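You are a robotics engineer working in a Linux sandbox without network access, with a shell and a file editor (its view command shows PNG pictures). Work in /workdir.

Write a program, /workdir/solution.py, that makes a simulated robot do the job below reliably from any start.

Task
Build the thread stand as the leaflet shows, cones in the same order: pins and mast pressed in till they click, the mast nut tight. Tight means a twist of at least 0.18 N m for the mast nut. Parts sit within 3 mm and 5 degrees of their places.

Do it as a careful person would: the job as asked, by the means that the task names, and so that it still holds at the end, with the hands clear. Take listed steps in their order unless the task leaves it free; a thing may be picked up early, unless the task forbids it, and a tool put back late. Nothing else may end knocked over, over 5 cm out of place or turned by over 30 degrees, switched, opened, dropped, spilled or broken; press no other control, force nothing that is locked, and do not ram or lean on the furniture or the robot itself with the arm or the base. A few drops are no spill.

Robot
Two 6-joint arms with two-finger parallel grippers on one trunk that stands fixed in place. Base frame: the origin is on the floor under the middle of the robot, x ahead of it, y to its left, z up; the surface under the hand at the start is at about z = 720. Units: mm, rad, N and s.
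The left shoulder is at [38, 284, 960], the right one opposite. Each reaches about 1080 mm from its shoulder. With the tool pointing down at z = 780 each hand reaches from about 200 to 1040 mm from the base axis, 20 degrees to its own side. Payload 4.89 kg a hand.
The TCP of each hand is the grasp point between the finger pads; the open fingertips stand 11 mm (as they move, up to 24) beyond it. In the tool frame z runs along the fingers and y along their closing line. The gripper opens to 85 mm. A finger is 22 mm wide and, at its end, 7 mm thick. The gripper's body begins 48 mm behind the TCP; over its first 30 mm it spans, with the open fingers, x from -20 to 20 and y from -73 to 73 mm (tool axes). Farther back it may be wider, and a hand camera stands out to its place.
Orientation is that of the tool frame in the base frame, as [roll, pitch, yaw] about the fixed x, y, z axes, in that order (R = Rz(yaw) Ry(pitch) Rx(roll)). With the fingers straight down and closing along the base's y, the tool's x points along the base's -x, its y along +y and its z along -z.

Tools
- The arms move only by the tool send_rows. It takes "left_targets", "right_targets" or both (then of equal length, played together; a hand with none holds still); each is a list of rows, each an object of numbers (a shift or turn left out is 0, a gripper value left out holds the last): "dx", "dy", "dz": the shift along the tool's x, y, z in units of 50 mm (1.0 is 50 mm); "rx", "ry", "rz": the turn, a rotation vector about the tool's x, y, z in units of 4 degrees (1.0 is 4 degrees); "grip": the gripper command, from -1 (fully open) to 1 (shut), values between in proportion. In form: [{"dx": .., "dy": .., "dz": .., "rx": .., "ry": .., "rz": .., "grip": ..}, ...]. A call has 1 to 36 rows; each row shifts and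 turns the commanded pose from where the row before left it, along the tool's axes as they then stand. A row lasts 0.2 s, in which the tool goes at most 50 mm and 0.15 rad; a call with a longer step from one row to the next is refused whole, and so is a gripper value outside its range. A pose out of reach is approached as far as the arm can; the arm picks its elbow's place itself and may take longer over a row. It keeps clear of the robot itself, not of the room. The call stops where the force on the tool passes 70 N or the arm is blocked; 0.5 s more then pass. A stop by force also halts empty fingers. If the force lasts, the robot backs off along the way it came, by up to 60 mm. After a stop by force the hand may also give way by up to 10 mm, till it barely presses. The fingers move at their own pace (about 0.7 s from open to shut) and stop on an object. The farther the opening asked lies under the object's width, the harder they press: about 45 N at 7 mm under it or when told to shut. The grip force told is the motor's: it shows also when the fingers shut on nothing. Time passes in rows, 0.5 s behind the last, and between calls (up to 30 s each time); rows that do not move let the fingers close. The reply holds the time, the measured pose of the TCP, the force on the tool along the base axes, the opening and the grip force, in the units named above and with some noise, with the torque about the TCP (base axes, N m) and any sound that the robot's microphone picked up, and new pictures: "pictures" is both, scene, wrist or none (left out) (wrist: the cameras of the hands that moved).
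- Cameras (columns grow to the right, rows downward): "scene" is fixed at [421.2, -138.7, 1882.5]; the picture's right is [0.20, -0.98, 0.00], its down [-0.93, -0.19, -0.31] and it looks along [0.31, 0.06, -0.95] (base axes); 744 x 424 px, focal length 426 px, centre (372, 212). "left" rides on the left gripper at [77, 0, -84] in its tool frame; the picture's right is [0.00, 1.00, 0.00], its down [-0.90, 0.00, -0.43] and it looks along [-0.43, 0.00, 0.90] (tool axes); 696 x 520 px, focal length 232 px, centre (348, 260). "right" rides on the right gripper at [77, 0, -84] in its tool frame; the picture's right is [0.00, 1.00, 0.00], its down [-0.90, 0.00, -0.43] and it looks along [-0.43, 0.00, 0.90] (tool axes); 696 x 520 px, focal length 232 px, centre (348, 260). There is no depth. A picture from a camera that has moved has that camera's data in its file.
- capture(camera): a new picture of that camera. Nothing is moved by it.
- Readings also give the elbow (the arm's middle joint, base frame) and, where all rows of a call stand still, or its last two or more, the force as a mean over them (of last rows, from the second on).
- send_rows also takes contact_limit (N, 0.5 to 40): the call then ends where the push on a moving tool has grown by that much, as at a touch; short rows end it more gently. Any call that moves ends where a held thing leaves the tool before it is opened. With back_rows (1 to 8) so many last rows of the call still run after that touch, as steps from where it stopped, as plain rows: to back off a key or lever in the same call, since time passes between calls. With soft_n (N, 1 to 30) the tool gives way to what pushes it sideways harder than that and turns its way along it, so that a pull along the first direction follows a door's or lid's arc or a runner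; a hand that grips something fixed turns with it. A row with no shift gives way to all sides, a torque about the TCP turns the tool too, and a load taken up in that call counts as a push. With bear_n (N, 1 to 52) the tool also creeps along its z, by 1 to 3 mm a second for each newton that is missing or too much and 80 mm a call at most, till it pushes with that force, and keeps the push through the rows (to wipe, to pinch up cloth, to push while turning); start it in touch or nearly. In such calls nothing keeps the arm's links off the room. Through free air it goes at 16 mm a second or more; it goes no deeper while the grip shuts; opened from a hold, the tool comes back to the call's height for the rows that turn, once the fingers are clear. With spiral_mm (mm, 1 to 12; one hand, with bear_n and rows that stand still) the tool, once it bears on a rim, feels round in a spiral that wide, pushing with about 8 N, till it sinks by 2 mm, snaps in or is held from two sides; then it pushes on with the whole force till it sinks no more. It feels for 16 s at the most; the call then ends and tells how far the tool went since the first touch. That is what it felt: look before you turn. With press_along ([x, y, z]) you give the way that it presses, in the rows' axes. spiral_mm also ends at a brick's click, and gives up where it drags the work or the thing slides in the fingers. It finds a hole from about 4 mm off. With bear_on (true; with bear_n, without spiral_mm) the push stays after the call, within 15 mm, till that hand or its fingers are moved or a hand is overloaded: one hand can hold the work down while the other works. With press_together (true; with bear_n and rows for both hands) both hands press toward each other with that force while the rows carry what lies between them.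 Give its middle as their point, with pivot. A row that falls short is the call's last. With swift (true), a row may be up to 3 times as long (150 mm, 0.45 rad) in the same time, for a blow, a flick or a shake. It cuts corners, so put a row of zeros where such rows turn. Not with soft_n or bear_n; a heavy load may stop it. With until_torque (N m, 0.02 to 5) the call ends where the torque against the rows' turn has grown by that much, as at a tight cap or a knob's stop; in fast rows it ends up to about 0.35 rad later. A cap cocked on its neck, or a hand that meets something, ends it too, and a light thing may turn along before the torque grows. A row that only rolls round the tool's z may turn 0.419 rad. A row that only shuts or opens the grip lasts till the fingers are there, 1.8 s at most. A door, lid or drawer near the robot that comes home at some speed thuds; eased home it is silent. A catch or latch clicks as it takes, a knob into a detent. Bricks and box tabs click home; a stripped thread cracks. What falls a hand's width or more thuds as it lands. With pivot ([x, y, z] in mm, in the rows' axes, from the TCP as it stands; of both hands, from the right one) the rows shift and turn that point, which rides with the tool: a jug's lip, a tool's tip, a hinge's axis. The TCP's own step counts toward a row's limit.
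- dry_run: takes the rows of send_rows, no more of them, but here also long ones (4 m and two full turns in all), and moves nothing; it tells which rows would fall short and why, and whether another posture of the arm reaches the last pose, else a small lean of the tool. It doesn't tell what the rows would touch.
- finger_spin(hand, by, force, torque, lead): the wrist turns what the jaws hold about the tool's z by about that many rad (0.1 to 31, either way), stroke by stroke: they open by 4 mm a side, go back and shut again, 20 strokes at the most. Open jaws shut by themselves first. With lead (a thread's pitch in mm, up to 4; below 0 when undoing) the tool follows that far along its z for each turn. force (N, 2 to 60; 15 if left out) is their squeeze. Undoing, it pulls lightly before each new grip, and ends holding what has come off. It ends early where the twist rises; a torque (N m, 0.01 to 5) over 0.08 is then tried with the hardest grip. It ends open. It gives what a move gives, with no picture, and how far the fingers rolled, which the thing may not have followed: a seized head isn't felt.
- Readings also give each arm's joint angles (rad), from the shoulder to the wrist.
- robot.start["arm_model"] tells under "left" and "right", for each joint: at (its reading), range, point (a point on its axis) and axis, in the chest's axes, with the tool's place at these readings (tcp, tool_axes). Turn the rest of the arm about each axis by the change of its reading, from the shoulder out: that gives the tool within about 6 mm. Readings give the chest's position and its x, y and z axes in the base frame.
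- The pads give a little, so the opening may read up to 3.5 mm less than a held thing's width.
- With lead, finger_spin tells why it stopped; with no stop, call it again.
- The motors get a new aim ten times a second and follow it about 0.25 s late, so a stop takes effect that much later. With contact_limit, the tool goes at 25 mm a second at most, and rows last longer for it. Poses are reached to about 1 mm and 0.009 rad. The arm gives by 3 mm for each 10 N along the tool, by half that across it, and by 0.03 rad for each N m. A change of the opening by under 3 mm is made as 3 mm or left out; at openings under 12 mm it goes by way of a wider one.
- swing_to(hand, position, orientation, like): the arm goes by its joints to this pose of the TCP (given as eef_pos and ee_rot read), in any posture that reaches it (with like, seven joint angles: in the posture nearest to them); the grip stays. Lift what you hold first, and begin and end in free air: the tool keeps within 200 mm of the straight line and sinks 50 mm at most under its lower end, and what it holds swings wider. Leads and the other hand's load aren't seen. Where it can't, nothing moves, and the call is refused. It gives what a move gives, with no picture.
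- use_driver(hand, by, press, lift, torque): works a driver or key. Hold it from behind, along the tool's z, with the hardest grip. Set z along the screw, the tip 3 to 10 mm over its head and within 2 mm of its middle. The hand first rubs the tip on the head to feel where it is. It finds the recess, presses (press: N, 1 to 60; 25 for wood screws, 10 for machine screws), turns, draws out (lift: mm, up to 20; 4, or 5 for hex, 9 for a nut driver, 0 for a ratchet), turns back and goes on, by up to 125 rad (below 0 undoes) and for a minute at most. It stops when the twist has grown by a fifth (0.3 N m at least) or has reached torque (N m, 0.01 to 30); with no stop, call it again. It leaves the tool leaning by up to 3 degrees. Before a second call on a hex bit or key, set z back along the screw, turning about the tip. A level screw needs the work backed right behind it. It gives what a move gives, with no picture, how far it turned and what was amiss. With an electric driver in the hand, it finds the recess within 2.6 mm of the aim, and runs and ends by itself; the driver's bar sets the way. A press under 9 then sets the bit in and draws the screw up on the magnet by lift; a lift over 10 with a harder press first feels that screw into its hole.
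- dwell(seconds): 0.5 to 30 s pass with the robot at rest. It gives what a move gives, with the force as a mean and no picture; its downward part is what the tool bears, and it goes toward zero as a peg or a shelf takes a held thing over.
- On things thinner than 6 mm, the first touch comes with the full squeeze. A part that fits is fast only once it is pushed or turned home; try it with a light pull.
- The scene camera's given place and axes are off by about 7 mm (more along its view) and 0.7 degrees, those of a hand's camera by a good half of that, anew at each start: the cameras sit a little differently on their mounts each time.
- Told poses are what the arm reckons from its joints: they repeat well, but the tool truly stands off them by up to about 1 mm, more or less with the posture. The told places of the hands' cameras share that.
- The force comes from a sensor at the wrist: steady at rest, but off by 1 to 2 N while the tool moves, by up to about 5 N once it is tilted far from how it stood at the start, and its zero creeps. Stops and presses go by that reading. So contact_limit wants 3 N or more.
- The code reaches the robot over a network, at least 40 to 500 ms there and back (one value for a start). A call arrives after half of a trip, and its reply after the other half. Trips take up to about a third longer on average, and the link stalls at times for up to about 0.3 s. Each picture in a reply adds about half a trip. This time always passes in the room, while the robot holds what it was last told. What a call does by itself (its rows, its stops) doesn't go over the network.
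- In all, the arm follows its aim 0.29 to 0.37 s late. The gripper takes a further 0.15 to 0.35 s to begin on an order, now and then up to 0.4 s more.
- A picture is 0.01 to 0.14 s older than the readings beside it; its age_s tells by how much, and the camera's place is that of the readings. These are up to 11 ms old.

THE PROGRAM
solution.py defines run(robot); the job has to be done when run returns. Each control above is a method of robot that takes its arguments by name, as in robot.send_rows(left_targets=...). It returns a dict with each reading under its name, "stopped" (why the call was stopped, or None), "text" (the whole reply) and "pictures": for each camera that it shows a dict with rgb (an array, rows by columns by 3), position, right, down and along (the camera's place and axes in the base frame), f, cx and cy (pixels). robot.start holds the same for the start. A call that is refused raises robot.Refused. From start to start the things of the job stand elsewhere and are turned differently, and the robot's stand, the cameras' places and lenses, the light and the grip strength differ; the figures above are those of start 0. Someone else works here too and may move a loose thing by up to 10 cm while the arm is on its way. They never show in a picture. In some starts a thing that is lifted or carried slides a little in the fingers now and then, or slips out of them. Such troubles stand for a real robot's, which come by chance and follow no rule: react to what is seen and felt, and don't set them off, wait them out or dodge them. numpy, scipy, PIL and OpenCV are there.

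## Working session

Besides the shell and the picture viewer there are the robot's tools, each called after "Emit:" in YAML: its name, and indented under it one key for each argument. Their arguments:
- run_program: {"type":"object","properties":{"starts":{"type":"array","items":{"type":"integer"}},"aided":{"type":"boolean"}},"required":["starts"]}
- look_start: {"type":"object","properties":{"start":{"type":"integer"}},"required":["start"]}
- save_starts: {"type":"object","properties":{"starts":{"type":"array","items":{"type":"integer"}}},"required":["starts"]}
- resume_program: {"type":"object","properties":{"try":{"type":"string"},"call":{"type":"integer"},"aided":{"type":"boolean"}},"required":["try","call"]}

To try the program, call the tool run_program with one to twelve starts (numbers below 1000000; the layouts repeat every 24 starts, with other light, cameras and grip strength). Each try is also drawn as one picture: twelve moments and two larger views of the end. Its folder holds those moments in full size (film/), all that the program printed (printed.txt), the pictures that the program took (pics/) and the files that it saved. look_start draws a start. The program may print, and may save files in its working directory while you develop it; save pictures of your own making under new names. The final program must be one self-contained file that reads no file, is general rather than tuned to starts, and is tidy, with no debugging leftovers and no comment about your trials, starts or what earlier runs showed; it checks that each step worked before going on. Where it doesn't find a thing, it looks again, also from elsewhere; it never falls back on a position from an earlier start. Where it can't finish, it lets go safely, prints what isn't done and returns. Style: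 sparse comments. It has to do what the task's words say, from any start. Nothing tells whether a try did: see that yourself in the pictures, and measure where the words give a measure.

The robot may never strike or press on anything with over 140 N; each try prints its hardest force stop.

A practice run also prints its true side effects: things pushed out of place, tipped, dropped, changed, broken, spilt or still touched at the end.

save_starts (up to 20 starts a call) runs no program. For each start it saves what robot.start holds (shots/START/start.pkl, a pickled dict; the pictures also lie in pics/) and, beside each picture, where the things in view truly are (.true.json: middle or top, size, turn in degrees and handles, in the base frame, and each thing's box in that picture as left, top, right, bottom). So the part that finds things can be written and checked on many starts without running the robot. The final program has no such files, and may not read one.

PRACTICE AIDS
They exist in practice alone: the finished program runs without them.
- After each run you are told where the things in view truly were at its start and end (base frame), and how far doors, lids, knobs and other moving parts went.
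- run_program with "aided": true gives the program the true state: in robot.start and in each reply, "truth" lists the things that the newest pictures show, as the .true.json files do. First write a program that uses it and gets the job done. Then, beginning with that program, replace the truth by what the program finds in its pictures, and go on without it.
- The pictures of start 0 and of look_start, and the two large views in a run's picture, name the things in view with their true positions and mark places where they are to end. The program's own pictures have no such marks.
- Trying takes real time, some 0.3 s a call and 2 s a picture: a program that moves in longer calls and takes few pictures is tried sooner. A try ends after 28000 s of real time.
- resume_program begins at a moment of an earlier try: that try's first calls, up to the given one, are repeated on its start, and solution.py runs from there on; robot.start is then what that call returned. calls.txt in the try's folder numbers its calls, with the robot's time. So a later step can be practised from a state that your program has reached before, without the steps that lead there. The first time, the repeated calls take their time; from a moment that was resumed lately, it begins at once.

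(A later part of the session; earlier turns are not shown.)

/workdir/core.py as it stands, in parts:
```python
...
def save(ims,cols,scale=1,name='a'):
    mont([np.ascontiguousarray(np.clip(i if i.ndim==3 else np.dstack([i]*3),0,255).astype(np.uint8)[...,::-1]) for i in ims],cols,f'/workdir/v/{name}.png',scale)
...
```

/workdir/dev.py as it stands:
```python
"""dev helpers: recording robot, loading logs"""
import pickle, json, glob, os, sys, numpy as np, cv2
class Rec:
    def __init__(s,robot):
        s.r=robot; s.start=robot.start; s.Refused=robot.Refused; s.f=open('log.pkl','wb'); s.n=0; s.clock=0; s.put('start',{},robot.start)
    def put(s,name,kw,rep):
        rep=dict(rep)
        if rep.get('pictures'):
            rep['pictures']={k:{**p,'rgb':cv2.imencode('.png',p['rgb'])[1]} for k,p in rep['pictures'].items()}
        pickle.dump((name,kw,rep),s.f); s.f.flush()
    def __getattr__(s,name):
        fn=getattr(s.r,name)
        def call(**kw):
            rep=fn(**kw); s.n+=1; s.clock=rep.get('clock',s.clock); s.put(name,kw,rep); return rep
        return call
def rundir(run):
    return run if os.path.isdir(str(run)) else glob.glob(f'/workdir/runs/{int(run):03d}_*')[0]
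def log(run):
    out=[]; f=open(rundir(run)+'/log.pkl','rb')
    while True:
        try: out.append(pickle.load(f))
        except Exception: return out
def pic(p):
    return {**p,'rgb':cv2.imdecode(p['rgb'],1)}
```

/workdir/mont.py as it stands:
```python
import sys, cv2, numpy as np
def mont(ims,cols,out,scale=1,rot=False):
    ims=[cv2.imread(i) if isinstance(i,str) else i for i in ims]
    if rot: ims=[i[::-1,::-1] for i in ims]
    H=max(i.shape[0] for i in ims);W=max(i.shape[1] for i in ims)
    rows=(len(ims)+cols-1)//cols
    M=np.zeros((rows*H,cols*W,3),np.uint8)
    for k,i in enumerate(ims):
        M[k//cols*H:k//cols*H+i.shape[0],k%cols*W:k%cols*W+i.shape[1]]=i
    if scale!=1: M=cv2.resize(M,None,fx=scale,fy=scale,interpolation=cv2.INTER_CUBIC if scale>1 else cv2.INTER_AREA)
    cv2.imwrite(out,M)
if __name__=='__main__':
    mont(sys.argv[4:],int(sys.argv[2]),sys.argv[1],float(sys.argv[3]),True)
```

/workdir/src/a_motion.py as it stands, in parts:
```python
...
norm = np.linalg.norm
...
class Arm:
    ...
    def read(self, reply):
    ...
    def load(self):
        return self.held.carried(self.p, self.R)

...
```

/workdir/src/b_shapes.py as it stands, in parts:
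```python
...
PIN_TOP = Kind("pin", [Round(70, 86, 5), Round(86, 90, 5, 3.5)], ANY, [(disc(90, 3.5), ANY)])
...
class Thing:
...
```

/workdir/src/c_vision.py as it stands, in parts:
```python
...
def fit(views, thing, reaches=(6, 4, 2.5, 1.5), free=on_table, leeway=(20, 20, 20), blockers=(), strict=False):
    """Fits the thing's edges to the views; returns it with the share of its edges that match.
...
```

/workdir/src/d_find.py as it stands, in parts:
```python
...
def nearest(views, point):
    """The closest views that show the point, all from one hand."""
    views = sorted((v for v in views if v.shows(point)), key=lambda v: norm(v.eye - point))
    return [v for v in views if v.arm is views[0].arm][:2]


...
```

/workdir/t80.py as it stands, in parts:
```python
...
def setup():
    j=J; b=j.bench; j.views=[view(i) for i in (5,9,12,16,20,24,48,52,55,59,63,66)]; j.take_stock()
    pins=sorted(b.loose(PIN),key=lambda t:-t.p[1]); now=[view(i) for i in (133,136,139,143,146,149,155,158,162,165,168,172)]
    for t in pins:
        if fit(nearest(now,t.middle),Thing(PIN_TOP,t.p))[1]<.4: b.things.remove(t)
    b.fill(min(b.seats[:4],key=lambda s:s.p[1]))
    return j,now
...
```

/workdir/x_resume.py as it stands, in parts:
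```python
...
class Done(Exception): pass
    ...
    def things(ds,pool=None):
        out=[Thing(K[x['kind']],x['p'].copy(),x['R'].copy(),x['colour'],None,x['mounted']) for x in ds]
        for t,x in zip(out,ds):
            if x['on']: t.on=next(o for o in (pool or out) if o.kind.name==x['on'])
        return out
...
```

```bash
cd /workdir && cat src/e_plan.py
```

```text
# ---------------------------------------------------------------- planning

@dataclass(eq=False)
class Grip:
    width: float  # between the pads
    floor: float  # how far down the part the fingertips reach, from its underside
    leans: tuple  # of the hand against the part's axis, in degrees
    turn: float = 0.0  # the hand's yaw against the part's
    pinch: float = 13.0  # how far under its width the jaws are sent
    give: float = 4.0  # how far the part and the pads yield
    cost: float = 0.0
    shift: float = 0.0  # off the middle of a bar
    play: float = 20.0  # how much wider than the part the jaws open

    @property
    def opening(self):
        return self.width + self.play


@dataclass
class Way:
    """How an arm can hold or push a part where it stands."""
    cost: float
    arm: Arm = None
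    part: Thing = None
    hold: tuple = None  # grip and lean
    q: np.ndarray = None
    stroke: tuple = (0, 0, 0)  # if it pushes the part


@dataclass
class Seat:
    level: float  # of the part's underside over the table
    entry: float  # how far the part slides on or in
    hover: float  # the height over the seat at which it is brought
    caught: float  # the height under which it must have found its way
    dip: float  # a try that ends so much lower than another has found it, too
    step: float  # between tries round the aim


HEADROOM = 290
LEANS = (0, 10, 20, 30, 40, 50, 58, 66)
GRIPS = {
    BASE: [Grip(26, 27, (0,), ACROSS)],
    PIN: [Grip(10, 48, LEANS + (76, 100, 125)), Grip(10, 28, (50, 66, 90), cost=2),
          Grip(10, 66, (50, 66, 90), cost=2), Grip(10, 0, (90, 125), cost=4),
          *[Grip(10, floor, (50, 90), cost=7, play=10) for floor in (0, 28, 48, 66)]],
    PAD: [Grip(56, -3, (0, 10, 20, 30, 50), pinch=8, give=11, play=12)],
    HOLDER: [Grip(24, 25.5, LEANS), Grip(40, 4, (45, 60, 90, 135), cost=4)],
    CONE: [Grip(29.5, 101.5, LEANS), Grip(49, 55, (50, 66, 90, 120), give=6, cost=4)],
    MAST: [Grip(18, 150, (45, 55, 66), play=46), Grip(18, 150, (45, 55, 66), cost=2),
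           Grip(10, 150, (45, 55, 66), ACROSS, cost=3),
           *[Grip(width, floor, (60, 90, 125), turn, cost=3 + abs(floor - 110) / 20, play=16)
             for width, turn in ((18, 0), (10, ACROSS)) for floor in (10, 60, 110, 175)]],
    GUIDE: [Grip(22, -6, (0, 10, 20, 30, 40), ACROSS),
            *[Grip(22, -6, (0, 30, 55), ACROSS, cost=6, shift=y, play=12) for y in (-130, -70, 70, 130)]],
    NUT: [Grip(27.6, 3, (0, 10, 20, 30, 40, 50)), Grip(27.6, -3, (90, 125, 140), cost=3),
          Grip(27.6, -3, (25, 45, 65, 115, 135, 160), cost=8, play=10)],
    FINGERTIPS: [Grip(0, 1.5, (0, 20, 35, 50, 65), play=0)],
}
SEATS = {PIN: Seat(6, 12, 44, 8, 5.5, 3), PAD: Seat(18, 78, 92, 25, 50, 3), HOLDER: Seat(25, 71, 85, 16, 50, 2.2),
         CONE: Seat(25, 71, 85, 16, 50, 3.5), MAST: Seat(18.5, 26, 58, 18, 12, 2.5),
         GUIDE: Seat(233.5, 21, 35, 4, 15, 1.3), NUT: Seat(243.5, 11, 22, 9, 4.2, 1.5)}


def holds_for(kind):
    return [(grip, np.radians(lean)) for grip in GRIPS[kind]
            for lean in sorted({s * lean for lean in grip.leans for s in (1, -1)})]


def pitch_of(part, yaw):
    """How far the part's axis is tipped towards the heading."""
    return np.arctan2(heading(yaw) @ part.axis, part.axis[2])


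def closing_line(part, grip):
    """The line along which the jaws must close, or None if any level one will do."""
    if not part.kind.round:
        return part.R @ heading(grip.turn + np.pi / 2)
    return unit(np.cross(UP, part.axis)) if abs(part.axis[2]) < 0.98 else None


def squared_up(part, grip, yaw):
    """The yaw nearest to this one at which the pads lie flat on the part."""
    line = closing_line(part, grip)
    return yaw if line is None else yaw + wrap(np.arctan2(-line[0], line[1]) - yaw, np.pi)


def as_held(part, grip, arm):
    """The part in the tool's frame, once the jaws have centred it."""
    local, side = part.seen_from(arm.p, arm.R), np.array([0, 1.0, 0])
    along = max(grip.floor, 0) + 11
    axis = unit(local.axis * (1 - side))
    return Thing(part.kind, local.at(0, 0, along) * (1 - side) - along * axis,
                 np.c_[np.cross(side, axis), side, axis] @ spin(-grip.turn), part.colour)


def holding(arm, place, yaw, height):
    """The pose that holds the arm's load at this height over a place."""
    if not place.kind.round or not place.upright:
        yaw = squared_up(place, arm.hold[0], yaw)
    lean = np.arctan2(-arm.held.axis[0], -arm.held.axis[2])
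    q = np.array([0, 0, 0, yaw, wrap(lean - pitch_of(place, yaw))])
    return moved(q, place.p + height * UP - tool_axes(q) @ arm.held.p)


def backed_off(q, distance):
    """Away from a grasp, such that the camera keeps a clear view of the part."""
    return np.where(q[..., 4:] > 0, moved(q, distance * UP), withdrawn(q, distance))


class Bench:
    """What is known to stand on the table."""

    def __init__(self):
        self.z, self.wall, self.things = 720.0, np.inf, []
        self.seats = []  # the parts still to be mounted, as they are to stand, in their order
        self.failed = []  # poses at which something went wrong
        self.suspects = []  # where a lost part may be

    def all(self, kind):
        return [thing for thing in self.things if thing.kind is kind]

    def one(self, kind):
        return next(iter(self.all(kind)), None)

    def loose(self, kind):
        return [thing for thing in self.all(kind) if not thing.mounted]

    def fill(self, seat):
        self.seats.remove(seat)
        self.things.append(seat)

    def put(self, thing, found):
        """Notes where the thing was found; what it carries goes along."""
        for rider in self.things + self.seats:
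            if rider.on is thing:
                self.put(rider, rider.seen_from(thing.p, thing.R).carried(found.p, found.R))
        thing.p, thing.R = found.p, found.R

    def having(self, things):
        bench = copy.copy(self)
        bench.things = things
        return bench

    def ground(self, points, margin=0.0, kinds=FLAT):
        """The level of what lies under the points."""
        level = np.full(points.shape[:-1], self.z)
        for thing in self.things:
            if thing.kind in kinds or thing.kind is PAD and thing.mounted:
                near = apart(points, thing.p) < thing.kind.radius + margin
                local = (points[near] - thing.p) @ thing.R
                for piece in thing.kind.pieces:
                    roof = piece.roof(local, margin)
                    level[near] = np.maximum(level[near], (roof > 0) * (thing.p[2] + roof))
        return level

    def rest(self, part, posture, xy, yaw):
        """A part like this one, let down over xy till it lies as low as it can."""
        steepest = 0 if part.kind is PIN and posture is STANDING else 45 if part.kind.radius > 140 else 24
        slopes = np.radians(np.arange(-steepest, steepest + 0.1, 0.5))
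        turns = np.array([spin(yaw) @ pitched(slope) @ posture for slope in slopes])
        half = UP * part.kind.height / 2
        points = np.einsum("sij,nj->sni", turns, part.kind.skin - half) + np.r_[xy, 0]
        levels = (self.ground(points, -3, FLAT + (LEAFLET,)) - points[..., 2]).max(1)
        k = levels.argmin()
        return Thing(part.kind, np.r_[xy, levels[k]] - turns[k] @ half, turns[k], part.colour)

    def spheres(self, arm, q, width, load=None):
        links, local = arm.links(q), hand_spheres(width)
        if load is not None:
            local = np.r_[local, np.c_[load.skin, np.zeros(len(load.skin))]]
        hand = q[..., None, :3] + np.einsum("...ij,kj->...ki", links["axes"], local[:, :3])
        fore = [links["bend"] + (links["elbow"] - links["bend"]) * s for s in np.linspace(0, 0.6, 5)]
        limb = np.stack([(links["wrist"] + links["bend"]) / 2, links["bend"] - 30 * links["link"],
                         fore[0] + links["outward"] * 60, *[point + links["outward"] * 127 for point in fore]], -2)
        return np.concatenate([hand, limb], -2), np.r_[local[:, 3], 52, 52, 56, [62] * len(fore)]

    def clearance(self, arm, q, width, load=None):
        """Empty fingertips may come down on the table and on flat things; the rest of the arm may not."""
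        centres, radii = self.spheres(arm, q, width, load)
        radii = np.broadcast_to(radii, centres.shape[:-1])
        tips = (radii < 10) & (load is None)
        gaps = np.minimum(np.where(tips, np.inf, centres[..., 2] - self.z), self.wall - centres[..., 0])
        for thing in self.things + self.suspects:
            near = ((centres - thing.p) ** 2).sum(-1) < (thing.kind.radius + radii + 40) ** 2
            least = np.where(tips[near] & (thing.kind in FLAT), radii[near] + 3, -np.inf)
            gaps[near] = np.minimum(gaps[near], np.maximum(thing.distance(centres[near]), least))
        return (gaps - radii).min(-1)

    def rate(self, arm, path, width):
        """The cost of working along paths of poses, each from the pose path[0]."""
        links, q = arm.links(path), path[0]
        ok = links["ok"].all(0) & (abs(links["roll"]).max(0) < MAX_ROLL - 0.08) & (abs(q[..., 4]) < 1.4)
        gap = np.full(ok.shape, -1.0)
        gap[ok] = self.clearance(arm, path[:, ok], width).min(0)
        cost = (np.maximum(24 - gap, 0) / 10) ** 2 + (np.maximum(links["stretch"].max(0) - 780, 0) / 20) ** 2
        cost += 2 * abs(q[..., 4]) + 0.1 * abs(links["roll"][0])
        for failed in self.failed:
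            cost += 3 * np.exp(-(((q - failed) / [50, 50, 50, 0.5, 0.4]) ** 2).sum(-1))
        return np.where(gap > 2, cost, np.inf)

    def grasp_poses(self, part, grip, yaws, leans):
        """Poses by lean and yaw in which the part's axis runs across the pads, and which of them reach it."""
        lean, pitch = np.array(leans)[:, None, None], pitch_of(part, yaws)[:, None]
        q = np.zeros((len(leans), len(yaws), 5))
        q[..., 3], q[..., 4:] = yaws, wrap(lean - pitch)
        axes = tool_axes(q)
        depth = 8.8 * np.clip(lean / 0.8, -1, 1) * abs(np.cos(lean))
        depth += np.clip(grip.width / 3, 6, 13) * np.sign(lean) * step_up(np.arcsin(abs(np.sin(lean))), 0.8, 1.6)
        tip = part.at(0, grip.shift, 0) + part.axis * (grip.floor + 11 * abs(np.sin(lean)))
        tip = tip + depth * (heading(yaws) * np.cos(pitch) - UP * np.sin(pitch))
        q[..., :3] = tip - fingertip(grip.width) * axes[..., 2]
        outline = np.einsum("...ij,kj->...ki", axes, finger_points(grip.width, grip.opening))
        points = np.concatenate([backed_off(q, far)[..., None, :3] + outline for far in (0, 15, 30)], -2)
        others = self.having([t for t in self.things if t.kind is not PEDESTAL or apart(t.p, part.p) > 6])
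        lift = np.maximum(others.ground(points, 1.5) + 1 - points[..., 2], 0).max(-1)
        q[..., 2] += lift
        taken = part.at(0, grip.shift, min(grip.floor + 11, part.kind.height))
        return q, (lift == 0) | (points[..., 2].min(-1) + lift < taken[2] - 2.2)

    def rise(self, part):
        """How far the part must go straight up to come free."""
        threaded = any(t.kind in PRESSED and t.mounted and apart(t.p, part.p) < 8 for t in self.things)
        return SEATS[part.kind].hover if part.kind in PRESSED or threaded and part.kind in SEATS else 20

    def ways(self, arm, part, holds, placing=False):
        """The best way for each of the holds."""
        around = self.having([t for t in self.things if t is not part and not (t.mounted and apart(t.p, part.p) < 6)])
        rise, ways = self.rise(part), []
        for grip, group in itertools.groupby(holds, key=lambda hold: hold[0]):
            leans, line = [lean for _, lean in group], closing_line(part, grip)
            yaws = arm.bearing(part.p) + np.radians(np.arange(-180, 181, 12))
            askew = 0 * yaws
            if line is not None:
                askew = np.repeat((0,) if placing or part.kind not in PARTS else (-2, -1, 0, 1, 2), 3)
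                yaws = squared_up(part, grip, arm.bearing(part.p)) + np.resize((-np.pi, 0, np.pi), len(askew))
                yaws += askew * np.radians(14 if part.kind.round else 8)
            q, ok = self.grasp_poses(part, grip, yaws, leans)
            away = withdrawn(q, self.way_out(part)) if placing else backed_off(q, 70)
            path = np.stack([q, moved(q, UP * rise / 2), moved(q, UP * rise), (q + away) / 2, away])
            cost = around.rate(arm, path, grip.opening) + grip.cost + (1.2 if part.kind.round else 3) * askew ** 2
            if part.mounted:
                ok &= (abs(q[..., 4]) < {NUT: 0.01, PAD: 0.6}.get(part.kind, 1.4)) & (grip.shift == 0)
            ok &= (cost < np.inf) & (line is None or abs(line[2]) < 0.6)
            ok[ok] = around.clearance(arm, q[ok], grip.width) > 0
            cost[~ok] = np.inf
            ways += [Way(c.min(), arm, part, (grip, lean), poses[c.argmin()]) for c, poses, lean in zip(cost, q, leans)]
        return ways

    @staticmethod
    def way_out(part):
        return {MAST: 45, NUT: 22}.get(part.kind, 30)

    def transfer(self, arms, parts, places):
        """The cheapest pair of ways, to take and to give, that brings a part to a place of its colour."""
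        best, holds = (Way(np.inf), Way(np.inf)), holds_for(parts[0].kind)
        for arm in arms:
            takes = [way for part in parts for way in self.ways(arm, part, holds) if way.cost < np.inf]
            usable = [hold for hold in holds if any(take.hold == hold for take in takes)]
            gives = [way for place in places for way in self.ways(arm, place, usable, True)]
            pairs = [(a, b) for a in takes for b in gives if a.hold == b.hold and a.part.colour == b.part.colour]
            best = min([best] + pairs, key=total_cost)
        return best

    def shoves(self, arms, part):
        """Ways to push a part clear of what hems it in, with shut fingertips."""
        around, skin, runs = self.having([t for t in self.things if t is not part]), part.skin, np.arange(0, 290, 12)
        for turn, slant in [(90, 0), (270, 0), *itertools.product((0, 180), (0, -7, 7, -14, 14))]:
            face = part.lengthwise + np.radians(turn + slant)
            strokes = runs[:, None] * heading(face)
            points = skin + UP + strokes[:, None]
            room = np.min([self.wall - points[..., 0]] + [t.distance(points) for t in around.things], 0)
            worth = np.minimum(np.percentile(room, 55, axis=1), 30) / 2 - (strokes[:, 0] + runs) / 100 - abs(slant) / 5
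            jammed = np.logical_or.accumulate(room.min(1) < min(room[0].min(), 0) - 1 - runs / 25)
            worth[jammed | (runs < 40)] = -np.inf
            back = skin[skin @ heading(face) < (skin @ heading(face)).min() + 4]
            behind = np.r_[back[:, :2].mean(0), back[:, 2].min()] - 20 * heading(face)
            for arm, offset in itertools.product(arms, range(-12, 13, 2)) if worth.max() > -np.inf else ():
                tips = Thing(FINGERTIPS, behind + offset * heading(face + ACROSS), spin(face + ACROSS))
                for way in self.ways(arm, tips, holds_for(FINGERTIPS)):
                    across, _, along = (behind + 7 * UP - way.q[:3]) @ tool_axes(way.q)
                    if way.cost < np.inf and abs(across) < 12.5 and along < fingertip(0):
                        path = way.q + np.pad(strokes + 12 * heading(face), ((0, 0), (0, 2)))
                        outline = path[:, None, :3] + finger_points(0, 0) @ tool_axes(way.q).T
                        scrapes = (around.ground(outline, 0.5) > outline[..., 2]).any(1)
                        cost = np.maximum.accumulate(np.where(scrapes, np.inf, around.rate(arm, path[None], 0))) - worth
                        stroke = path[cost.argmin(), :3] - way.q[:3]
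                        yield Way(way.cost + cost.min() + abs(across) / 3, arm, part, way.hold, way.q, stroke)

    def free_spots(self, part, views):
        """Places on the bare table where the part can be put down."""
        plan = Plan((self.one(BASE).p[0] - 80, 0), (230, 420), 10.0)
        room = np.min([t.distance(plan.level(self.z + 3)) for t in self.things if t is not part], 0)
        room = np.minimum(room, 100) * (cv2.erode(plan.blend(views, bareness, self.z), np.ones((5, 5))) > 0.6)
        bias = 0.04 * apart(plan.xy, np.array([600, 0])) + 0.03 * apart(plan.xy, part.p)
        for posture in part.kind.postures[:1 if part.kind is PIN else 2]:
            half_x, half_y, _ = np.ptp(part.kind.skin @ posture.T, axis=0) / 2
            yaws = (0,) if posture is STANDING else (0, 45, 90, 135) if part.kind is GUIDE else (90, 180, 270)
            for yaw in np.radians(yaws):
                shape = plan.stencil(half_x + 20, boxed(half_x + 5, half_y + 5), yaw) > 0.3
                least = cv2.erode(room, shape.astype(np.uint8), borderValue=0)
                for xy, _ in plan.peaks(np.where(least > 25, least + 50 - bias, 0), 1, 90, 10 // len(yaws)):
                    yield self.rest(part, posture, xy, yaw)

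    def vantage(self, arm, point, direction, nearest):
        """The way to look down at the point from that side, from as near as is safe."""
        height, yaw, tilt = np.meshgrid(nearest + np.array([0, 50, 110, 180, 260]),
                                        arm.bearing(point) + np.radians(np.arange(-150, 151, 30)),
                                        (-0.6, -0.3, 0, 0.3, 0.6), indexing="ij")
        sight = height[..., None] * (UP + 0.45 * heading(direction))
        q = np.concatenate([point + sight, np.stack([yaw, tilt], -1)], -1)
        axes = tool_axes(q)
        q[..., :3] -= axes @ CAMERA
        x, y, z = np.moveaxis(np.einsum("...ij,...i->...j", axes, -sight), -1, 0)
        cost = self.rate(arm, q[None], 85) + height / 60 + 0.5 * abs(yaw - arm.bearing(point))
        line = point + sight[..., None, :] * np.linspace(0.15, 0.8, 14)[:, None]
        cost += 4 * (np.min([t.distance(line) for t in self.things], 0).min(-1) < 6)
        cost[(x < -0.45 * z) | (x > 0.1 * z) | (abs(y) > 0.8 * z) | (q[..., 2] < self.z + 70)] = np.inf
        best = np.unravel_index(cost.argmin(), cost.shape)
        return Way(cost[best], arm, q=q[best])

    def climb(self, arm, q, level):
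        """Up from q till the hand is that high over the table, drawing in where the arm is too short."""
        centres, radii = self.spheres(arm, q, arm.width)
        rise = max(self.z + level - (centres[:, 2] - radii).min(), 0)
        poses, inward = [q], -heading(arm.bearing(q))
        for _ in range(int(np.ceil(rise / 30))):
            q = moved(q, UP * rise / np.ceil(rise / 30))
            for _ in range(40):
                if arm.links(q)["stretch"] < MAX_STRETCH - 4:
                    break
                q = moved(q, 4 * inward)
            poses.append(q)
        return poses

    def route(self, arm, goal, width):
        """A free way for an empty hand: the corners up and across, the corners down, and its least clearance."""
        routes, detours = [], ((0, 1), (80, 1), (200, 1), (120, 0), (-120, 0))
        for level, (pull, tilt) in itertools.product((150, 200, HEADROOM), detours):
            out, down = self.climb(arm, arm.aim, level), self.climb(arm, goal, level)[::-1]
            across = [moved(q, -pull * heading(arm.bearing(q))) * [1, 1, 1, 1, tilt]
                      for q in (out[-1], down[0]) if pull]
            corners = out + across + down
            poses = np.concatenate([between(a, b, 14, 0.07) for a, b in zip(corners, corners[1:])])
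            gaps, strained = self.clearance(arm, poses, width), ~arm.links(poses)["ok"][5:]
            cost = (np.maximum(30 - gaps, 0) ** 2).sum() + 1e4 * ((gaps < 1).sum() + strained.sum()) + 8 * len(poses)
            routes.append((cost, out[1:] + across + down[:1], down[1:], gaps[2:-2].min(initial=np.inf)))
        return min(routes, key=lambda route: route[0])[1:]

    def low_route(self, arm, goal):
        """The corners of a way that keeps the load low and clear of everything, and its least clearance."""
        routes = []
        for lag, dip in ((1, 0), (4, 0), (0.3, 0), (1, 1)):
            routes.append(self.lattice_route(arm, goal, lag, dip))
            if routes[-1][1] > 2:
                break
        return max(routes, key=lambda route: route[1])

    def lattice_route(self, arm, goal, lag, dip, cell=25.0):
        """With a lag over 1 the hand tilts late on its way; with a dip it stands upright halfway."""
        rise = round((goal[2] - arm.aim[2]) / cell)
        line = np.r_[[arm.aim], between(arm.aim, moved(goal, -UP * rise * cell), cell, 0.12)]
        share = np.linspace(0, 1, len(line))
        line[:, 4] = (arm.aim[4] + (goal[4] - arm.aim[4]) * share ** lag) * (1 - dip * np.sin(np.pi * share))
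        aside = heading(np.arctan2(*(goal - arm.aim)[1::-1]) + np.pi / 2)
        floors = list(range(min(rise, 0) - 4, max(rise, 0) + 8))
        q = line[:, None, None] + [[np.r_[cell * (j * aside + k * UP), 0, 0] for k in floors] for j in range(-7, 8)]
        heights = q[..., 2] + (tool_axes(q)[..., 2, :] @ arm.held.skin.T).min(-1) - self.z
        gaps, open_ = np.full(heights.shape, -99.0), arm.links(q)["ok"] & (heights > 0)
        gaps[open_] = self.clearance(arm, q[open_], arm.width, arm.held)
        cost = 1 + abs(heights) / 40 + (np.maximum(30 - gaps, 0) / 6) ** 2 + 500 * (gaps < 6)
        first, last = (0, 7, floors.index(0)), (len(line) - 1, 7, floors.index(rise))
        nodes = cheapest_path(q * [1, 1, 1, 200, 200], cost, first, last)
        return q[nodes][1:], gaps[nodes][1:-1].min(initial=np.inf)


def cheapest_path(points, cost, start, goal):
    """The indices of the path through a lattice that costs least, at this cost per length."""
    cells, edges = np.indices(cost.shape).reshape(3, -1).T, []
    for step in itertools.product((-1, 0, 1), repeat=3):
        a = cells[((cells + step >= 0) & (cells + step < cost.shape)).all(1)]
        a, b = tuple(a.T), tuple((a + step).T)
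        edges.append([(norm(points[a] - points[b], axis=1) + 0.1) * (cost[a] + cost[b]),
                      np.ravel_multi_index(a, cost.shape), np.ravel_multi_index(b, cost.shape)])
    weights, a, b = (np.concatenate(column) for column in zip(*edges))
    onward = dijkstra(coo_matrix((weights, (a, b))), indices=np.ravel_multi_index(goal, cost.shape),
                      return_predecessors=True)[1]
    path = [np.ravel_multi_index(start, cost.shape)]
    while onward[path[-1]] >= 0:
        path.append(onward[path[-1]])
    return np.unravel_index(path, cost.shape)


def cheapest(ways):
    return min(ways, key=lambda way: way.cost, default=Way(np.inf))


def total_cost(ways):
    return sum(way.cost for way in ways)
```

```bash
cd /workdir && sed -n 305,378p src/f_job.py && cat runs/033_start211/printed.txt; tail -30 runs/033_start211/calls.txt
```

```text
            for seat in self.missing():
                self.seek(seat, more, [])
        self.futile = self.futile + 1 if self.missing() else 0

    def berths(self, wanted):
        """The holes and posts into or onto which a part like this may have fallen."""
        bench = self.bench
        places = self.rack_places(wanted.kind, bench.one(RACK))
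        if wanted.kind is bench.seats[0].kind:
            places += [Thing(s.kind, s.p, s.R, wanted.colour, s.on) for s in bench.seats if s.kind is wanted.kind]
        return [place for place in places if all(apart(place.p, t.p) > 6 for t in bench.all(wanted.kind))]

    def seek(self, wanted, views, earlier):
        bench = self.bench
        known = [t for t in bench.things if t.kind in PARTS + (LEAFLET,)]
        gone = [t for t in self.stock if t.kind in PARTS and not any(
            k.kind is t.kind and norm(k.p - t.p) < 4 for k in known)]
        news = [view.news(old, gone, known) for view, old in itertools.zip_longest(views, earlier)]
        berths = self.berths(wanted)
        guesses = guess_strays(wanted, news, bench) + [(novelty(place, news) - 0.3, place) for place in berths]
        guesses, leads = sorted(guesses, key=lambda g: -g[0]), []
        while guesses:
            score, spot = guesses[0][0], guesses[0][1].middle
            near = [guess for _, guess in guesses if apart(guess.middle, spot) < 35]
            guesses = [g for g in guesses if g[1] not in near]
            part, match = recognise(near, nearest(views, spot), bench)
            leads.append(((score + 2 * match) * 0.65 ** sum(apart(spot, dud) < 35 for dud in self.duds), part, near))
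        leads.sort(key=lambda lead: -lead[0])
        leads = [a for i, a in enumerate(leads) if all(apart(a[1].middle, b[1].middle) > 20 for b in leads[:i])]
        note("guesses", wanted, [(p.middle.round(), round(float(s), 2)) for s, p, _ in leads[:6]])  #DEV
        suspects = [lead[1] for lead in leads[:5]] + [Thing(SHEAF, t.p) if t.kind is MAST else t for t in berths]
        best, found = 0.55 - 0.1 * self.futile, None
        for score, part, near in leads[:3]:
            close = self.inspect(part, suspects)
            if len(close) < 2:
                close += nearest(views, part.middle)[:1]
            part, match = recognise([part] + near, close, bench, 4)
            note("recognised", part, part.middle, part.axis.round(2).tolist(), match, score, bool(part.on))  #DEV
            if match > 0.37 - 0.07 * self.futile and match + score / 4 > best:
                best, found = match + score / 4, part
            if best > 0.75:
                break
            self.duds.append(near[0].middle)
        if found:
            self.adopt(found)

    def inspect(self, thing, suspects):
        """Close views of a thing from three sides."""
        bench = self.bench
        height = max(150, 0.7 * np.ptp(thing.kind.skin, axis=0).max(), 1.25 * np.ptp(thing.skin[:, 2]))
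        bench.suspects = suspects
        try:
            rounds = [[bench.vantage(arm, thing.middle, arm.bearing(thing.p) + turn, height)
                       for turn in (np.pi, 1.2, -1.2)] for arm in self.arms]
            ways = min(rounds, key=lambda ways: sum(min(way.cost, 30) for way in ways))
            views = [self.look_from(way.arm, way.q) for way in ways
                     if way.cost < np.inf and bench.route(way.arm, way.q, 85)[2] > 3]
        finally:
            bench.suspects = []
        self.ascend(ways[0].arm)
        return views

    def adopt(self, part):
        """A part that only needs to lie on its seat may stay if it is found there."""
        for seat in self.bench.seats:
            if str(seat) == str(part) and part.kind in (PAD, HOLDER, CONE, GUIDE) and mismatch(part, seat) < 4:
                return self.bench.fill(seat)
        self.bench.things.append(part)
        self.strays.append(part)


class Job(Stocktaker):
    def __init__(self, robot):
        super().__init__(robot)
Not finished: the pin was not found. Still to mount: pin, pin, pin, pad, pad, pad, pad, holder, holder, holder, holder, brown cone, blue cone, yellow cone, white cone, mast, guide, nut.
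1639 3858.9 s capture
1640 3863.2 s send_rows
1641 3865.1 s send_rows
1642 3865.3 s capture
1643 3867.7 s send_rows
1644 3869.7 s send_rows
1645 3869.9 s capture
1646 3872.4 s send_rows
1647 3879.3 s send_rows
1648 3884.3 s send_rows
1649 3884.5 s capture
1650 3890.0 s send_rows
1651 3893.2 s send_rows
1652 3893.4 s capture
1653 3896.1 s send_rows
1654 3898.1 s send_rows
1655 3898.3 s capture
1656 3900.8 s send_rows
1657 3909.0 s send_rows
1658 3913.8 s send_rows
1659 3913.9 s capture
1660 3918.7 s send_rows
1661 3921.1 s send_rows
1662 3921.2 s capture
1663 3929.7 s send_rows
1664 3934.0 s send_rows
1665 3937.4 s send_rows
1666 3937.6 s capture
1667 3940.3 s send_rows
1668 3946.6 s send_rows
```

```bash
cd /workdir && ls runs/033_start204 runs/033_start204/film | head -40; for s in $(seq 204 215); do echo -n "$s: "; tail -1 runs/033_start$s/calls.txt | tr '\n' ' '; echo -n " pics "; ls runs/033_start$s/pics/*.png | wc -l | tr '\n' ' '; cat runs/033_start$s/printed.txt | head -3; echo; done; head -5 runs/033_start204/calls.txt; cat runs/033_start204/pics/$(ls runs/033_start204/pics | grep json | sed -n 10p)
```

```text
runs/033_start204:
calls.txt
film
film.png
pics
printed.txt
solution.py

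runs/033_start204/film:
00_0s.png
01_44s.png
02_92s.png
03_162s.png
04_241s.png
05_358s.png
06_496s.png
07_705s.png
08_964s.png
09_1130s.png
10_1322s.png
11_1537s.png
204: 727 1536.6 s send_rows  pics 165 
205: 462 1060.9 s send_rows  pics 97 
206: 459 1098.5 s send_rows  pics 97 
207: 538 1088.2 s send_rows  pics 114 
208: 465 1032.2 s send_rows  pics 97 
209: 541 1267.2 s send_rows  pics 114 
210: 489 1078.3 s send_rows  pics 99 
211: 1668 3946.6 s send_rows  pics 504 Not finished: the pin was not found. Still to mount: pin, pin, pin, pad, pad, pad, pad, holder, holder, holder, holder, brown cone, blue cone, yellow cone, white cone, mast, guide, nut.

212: 623 1303.7 s send_rows  pics 131 
213: 593 1378.8 s send_rows  pics 131 
214: 453 1098.6 s send_rows  pics 97 
215: 540 1168.8 s send_rows  pics 113 
1 1.8 s send_rows
2 4.4 s send_rows
3 5.3 s send_rows
4 5.4 s capture
5 8.0 s send_rows
{"position": [533.4, -3.1, 1015.3], "right": [0.6646, 0.7472, -0.0017], "down": [0.674, -0.5984, 0.4331], "along": [0.3226, -0.2889, -0.9014], "f": 231.6, "cx": 348.0, "cy": 260.0, "age_s": 0.024}
```

```bash
cd /workdir && python - <<'E'
import re
s=open('t80.py').read()
s=s.replace("""    for t in pins:
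        if fit(nearest(now,t.middle),Thing(PIN_TOP,t.p))[1]<.4: b.things.remove(t)
""","""    ms=[fit(nearest(now,t.middle),Thing(PIN_TOP,t.p))[1] for t in pins]; print([(t.p.round(),round(m,2)) for t,m in zip(pins,ms)])
    for k in np.argsort(ms)[:2]: b.things.remove(pins[k])
""")
open('t80.py','w').write(s)
E
OMP_NUM_THREADS=1 timeout 500 python t80.py
```

```text
[(array([ 898., -192.,  726.]), np.float64(0.47)), (array([ 897., -237.,  726.]), np.float64(0.45)), (array([ 897., -282.,  726.]), np.float64(0.79)), (array([ 896., -327.,  726.]), np.float64(0.61))]
[('base', array([747., -79., 720.])), ('pin', array([ 897., -282.,  726.])), ('pin', array([ 896., -327.,  726.])), ('pin', array([ 747., -214.,  726.]))] ['pin']
leads [([897.0, -237.0, 771.0], 0.9), ([898.0, -192.0, 771.0], 0.64), ([747.0, 56.0, 771.0], 0.34), ([955.0, -75.0, 725.0], 0.29), ([764.0, -322.0, 729.0], 0.12)]
   close (176, 179, 182)
   rec [ 923. -324.  765.] [0.03, 1.0, 0.0] 0.18
   close (176, 179, 182)
   rec [ 898. -192.  771.] [0.0, 0.0, 1.0] 0.09
   rec [747.  56. 771.] [0.0, 0.0, 1.0] 0.31
```

```bash
cd /workdir && grep -n "def save" -A14 core.py | head -40; ls -la v/a.png
```

```text
19:def save(ims,cols,scale=1,name='a'):
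20-    mont([np.ascontiguousarray(np.clip(i if i.ndim==3 else np.dstack([i]*3),0,255).astype(np.uint8)[...,::-1]) for i in ims],cols,f'/workdir/v/{name}.png',scale)
21-def overlay(view,things,zoom=3,pad=25,box=None,text=''):
22-    pts=[]
23-    for t in things:
24-        e=edge_points(view,t,view.hand); pts.append(view.project(t.to_world(e[:,0])))
25-    pts=np.concatenate(pts) if pts else np.zeros((0,2))
26-    if box is None:
27-        c=(pts.min(0)+pts.max(0))/2 if len(pts) else view.project(things[0].p); h=(np.ptp(pts,axis=0).max()/2+pad) if len(pts) else 60
28-    else: c,h=np.array(box[:2]),box[2]
29-    S=zoom if zoom>20 else int(2*h*zoom); k=S/(2*h)
30-    M=np.array([[-k,0,S/2+k*c[0]],[0,-k,S/2+k*c[1]]])
31-    im=cv2.warpAffine(np.clip(view.rgb,0,255).astype(np.uint8),M,(S,S),flags=cv2.INTER_CUBIC)
32-    for p in pts@M[:,:2].T+M[:,2]: cv2.circle(im,(int(p[0]*8),int(p[1]*8)),8,(0,255,0),-1,cv2.LINE_AA,3)
33-    cv2.putText(im,text,(2,12),0,0.42,(255,0,255),1)
-rw-r--r-- 1 agent agent 825762 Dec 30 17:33 v/a.png
```

View /workdir/v/a.png

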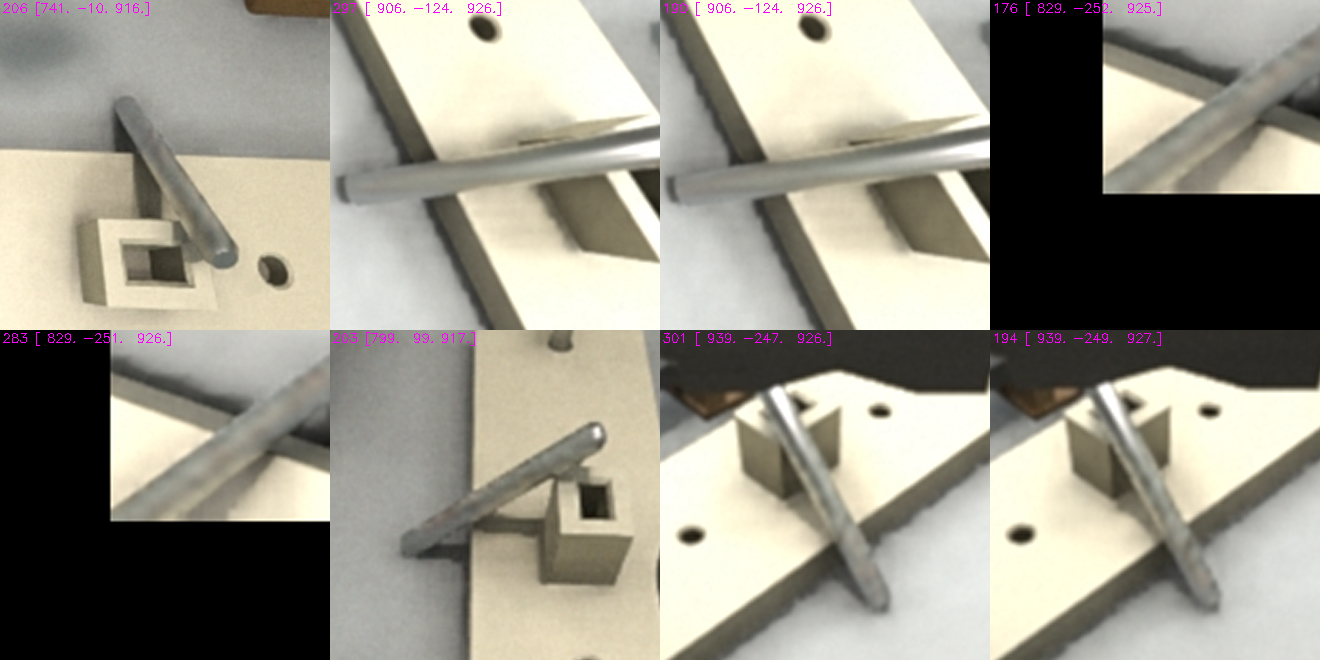

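```bash
cd /workdir && cat > t81.py <<'E'
import glob,json,os,numpy as np,cv2,sys
from PIL import Image
rows=[]
for s in range(204,216):
    if s==211: continue
    R=f'runs/033_start{s}'
    F=sorted((int(os.path.basename(f).split('_')[0]),f) for f in glob.glob(R+'/pics/*.png') if '/000_' not in f)
    P=[np.array(json.load(open(f[:-3]+'json'))['position']) for _,f in F]
    T={int(l.split()[0]):(float(l.split()[1]),l.split()[3]) for l in open(R+'/calls.txt')}
    firsts=[k for k in range(24,len(F)) if 'left' in F[k][1] and np.linalg.norm(P[k]-P[0])<6]
    print(s,len(F),[(F[k][0],T[F[k][0]][0],'prev',F[k-1][0],P[k-1].round().tolist()) for k in firsts])
    for k in firsts: rows.append((s,F,P,k))
ims=[]
for s,F,P,k in rows:
    for j in (k-2,k-1):
        im=cv2.resize(np.array(Image.open(F[j][1]).convert('RGB')),(348,260),interpolation=cv2.INTER_AREA)
        cv2.putText(im,f'{s} #{F[j][0]} (survey at {F[k][0]})',(3,14),0,0.5,(255,0,255),1); ims.append(im)
while len(ims)%4: ims.append(ims[0]*0)
Image.fromarray(np.vstack([np.hstack(ims[i:i+4]) for i in range(0,len(ims),4)])).save('v/before_surveys.png')
E
OMP_NUM_THREADS=1 python t81.py
```

```text
204 162 [(168, 304.0, 'prev', 154, [782.0, -383.0, 923.0]), (236, 441.6, 'prev', 226, [892.0, -164.0, 863.0]), (305, 594.4, 'prev', 292, [854.0, -240.0, 919.0]), (681, 1289.3, 'prev', 668, [591.0, -101.0, 922.0])]
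205 94 []
206 94 []
207 111 [(171, 300.4, 'prev', 157, [863.0, -327.0, 923.0])]
208 94 []
209 111 [(157, 319.4, 'prev', 142, [838.0, -228.0, 952.0])]
210 96 []
212 128 [(190, 348.0, 'prev', 176, [862.0, -269.0, 923.0]), (339, 639.6, 'prev', 334, [789.0, 42.0, 842.0])]
213 128 [(260, 530.1, 'prev', 247, [703.0, -317.0, 908.0]), (347, 725.6, 'prev', 337, [515.0, 203.0, 923.0])]
214 94 []
215 110 [(106, 200.9, 'prev', 92, [847.0, -105.0, 925.0])]
```

View /workdir/v/before_surveys.png

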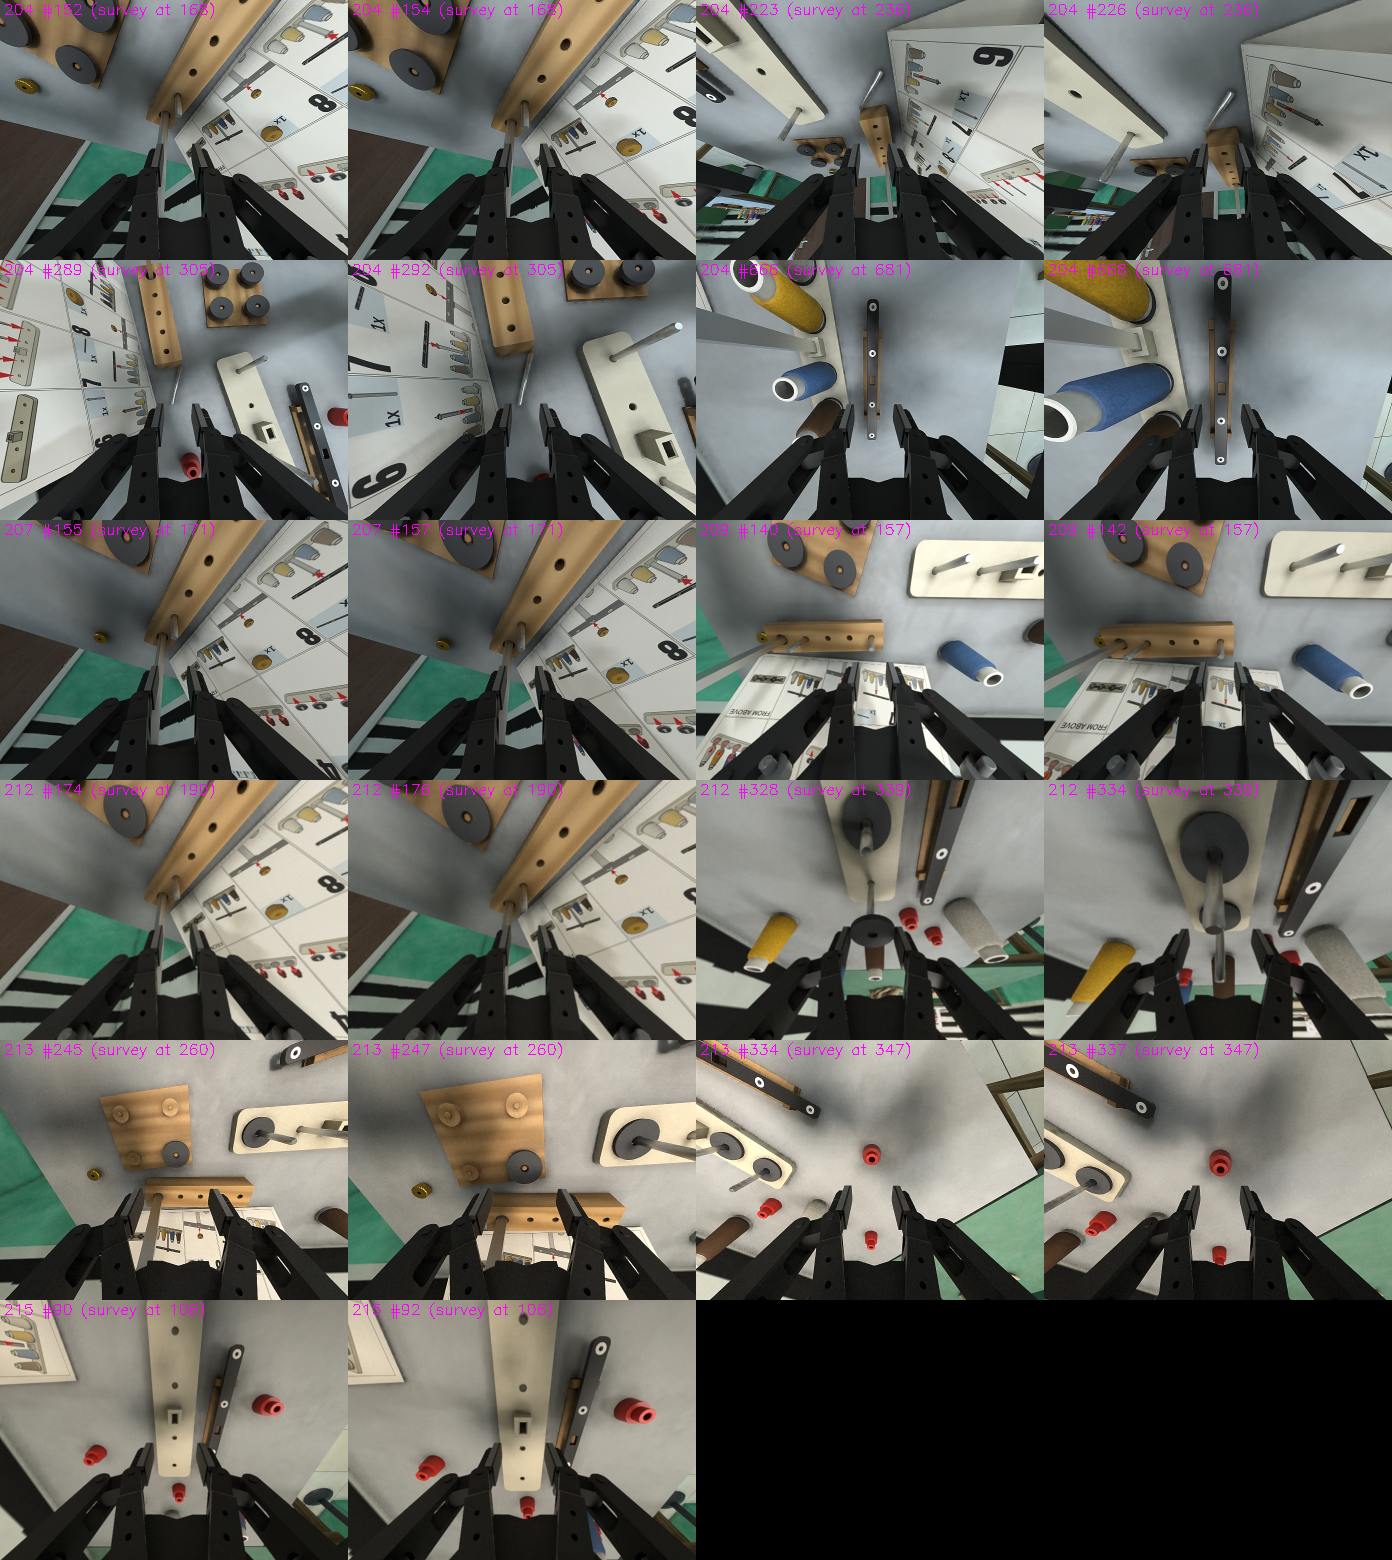

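```bash
cd /workdir && cat >> t81.py <<'E'
ims=[]
for s,F,P,k in rows:
    for j in (k+12,k+13):
        im=cv2.resize(np.array(Image.open(F[j][1]).convert('RGB')),(348,260),interpolation=cv2.INTER_AREA)
        cv2.putText(im,f'{s} #{F[j][0]} (survey at {F[k][0]})',(3,14),0,0.5,(255,0,255),1); ims.append(im)
while len(ims)%4: ims.append(ims[0]*0)
Image.fromarray(np.vstack([np.hstack(ims[i:i+4]) for i in range(0,len(ims),4)])).save('v/after_surveys.png')
E
OMP_NUM_THREADS=1 python t81.py >/dev/null; cmp solution.py runs/033_start204/solution.py && echo "solution.py is the tested file"; python lint.py
```

```text
solution.py is the tested file
long [] 2077
[]
```

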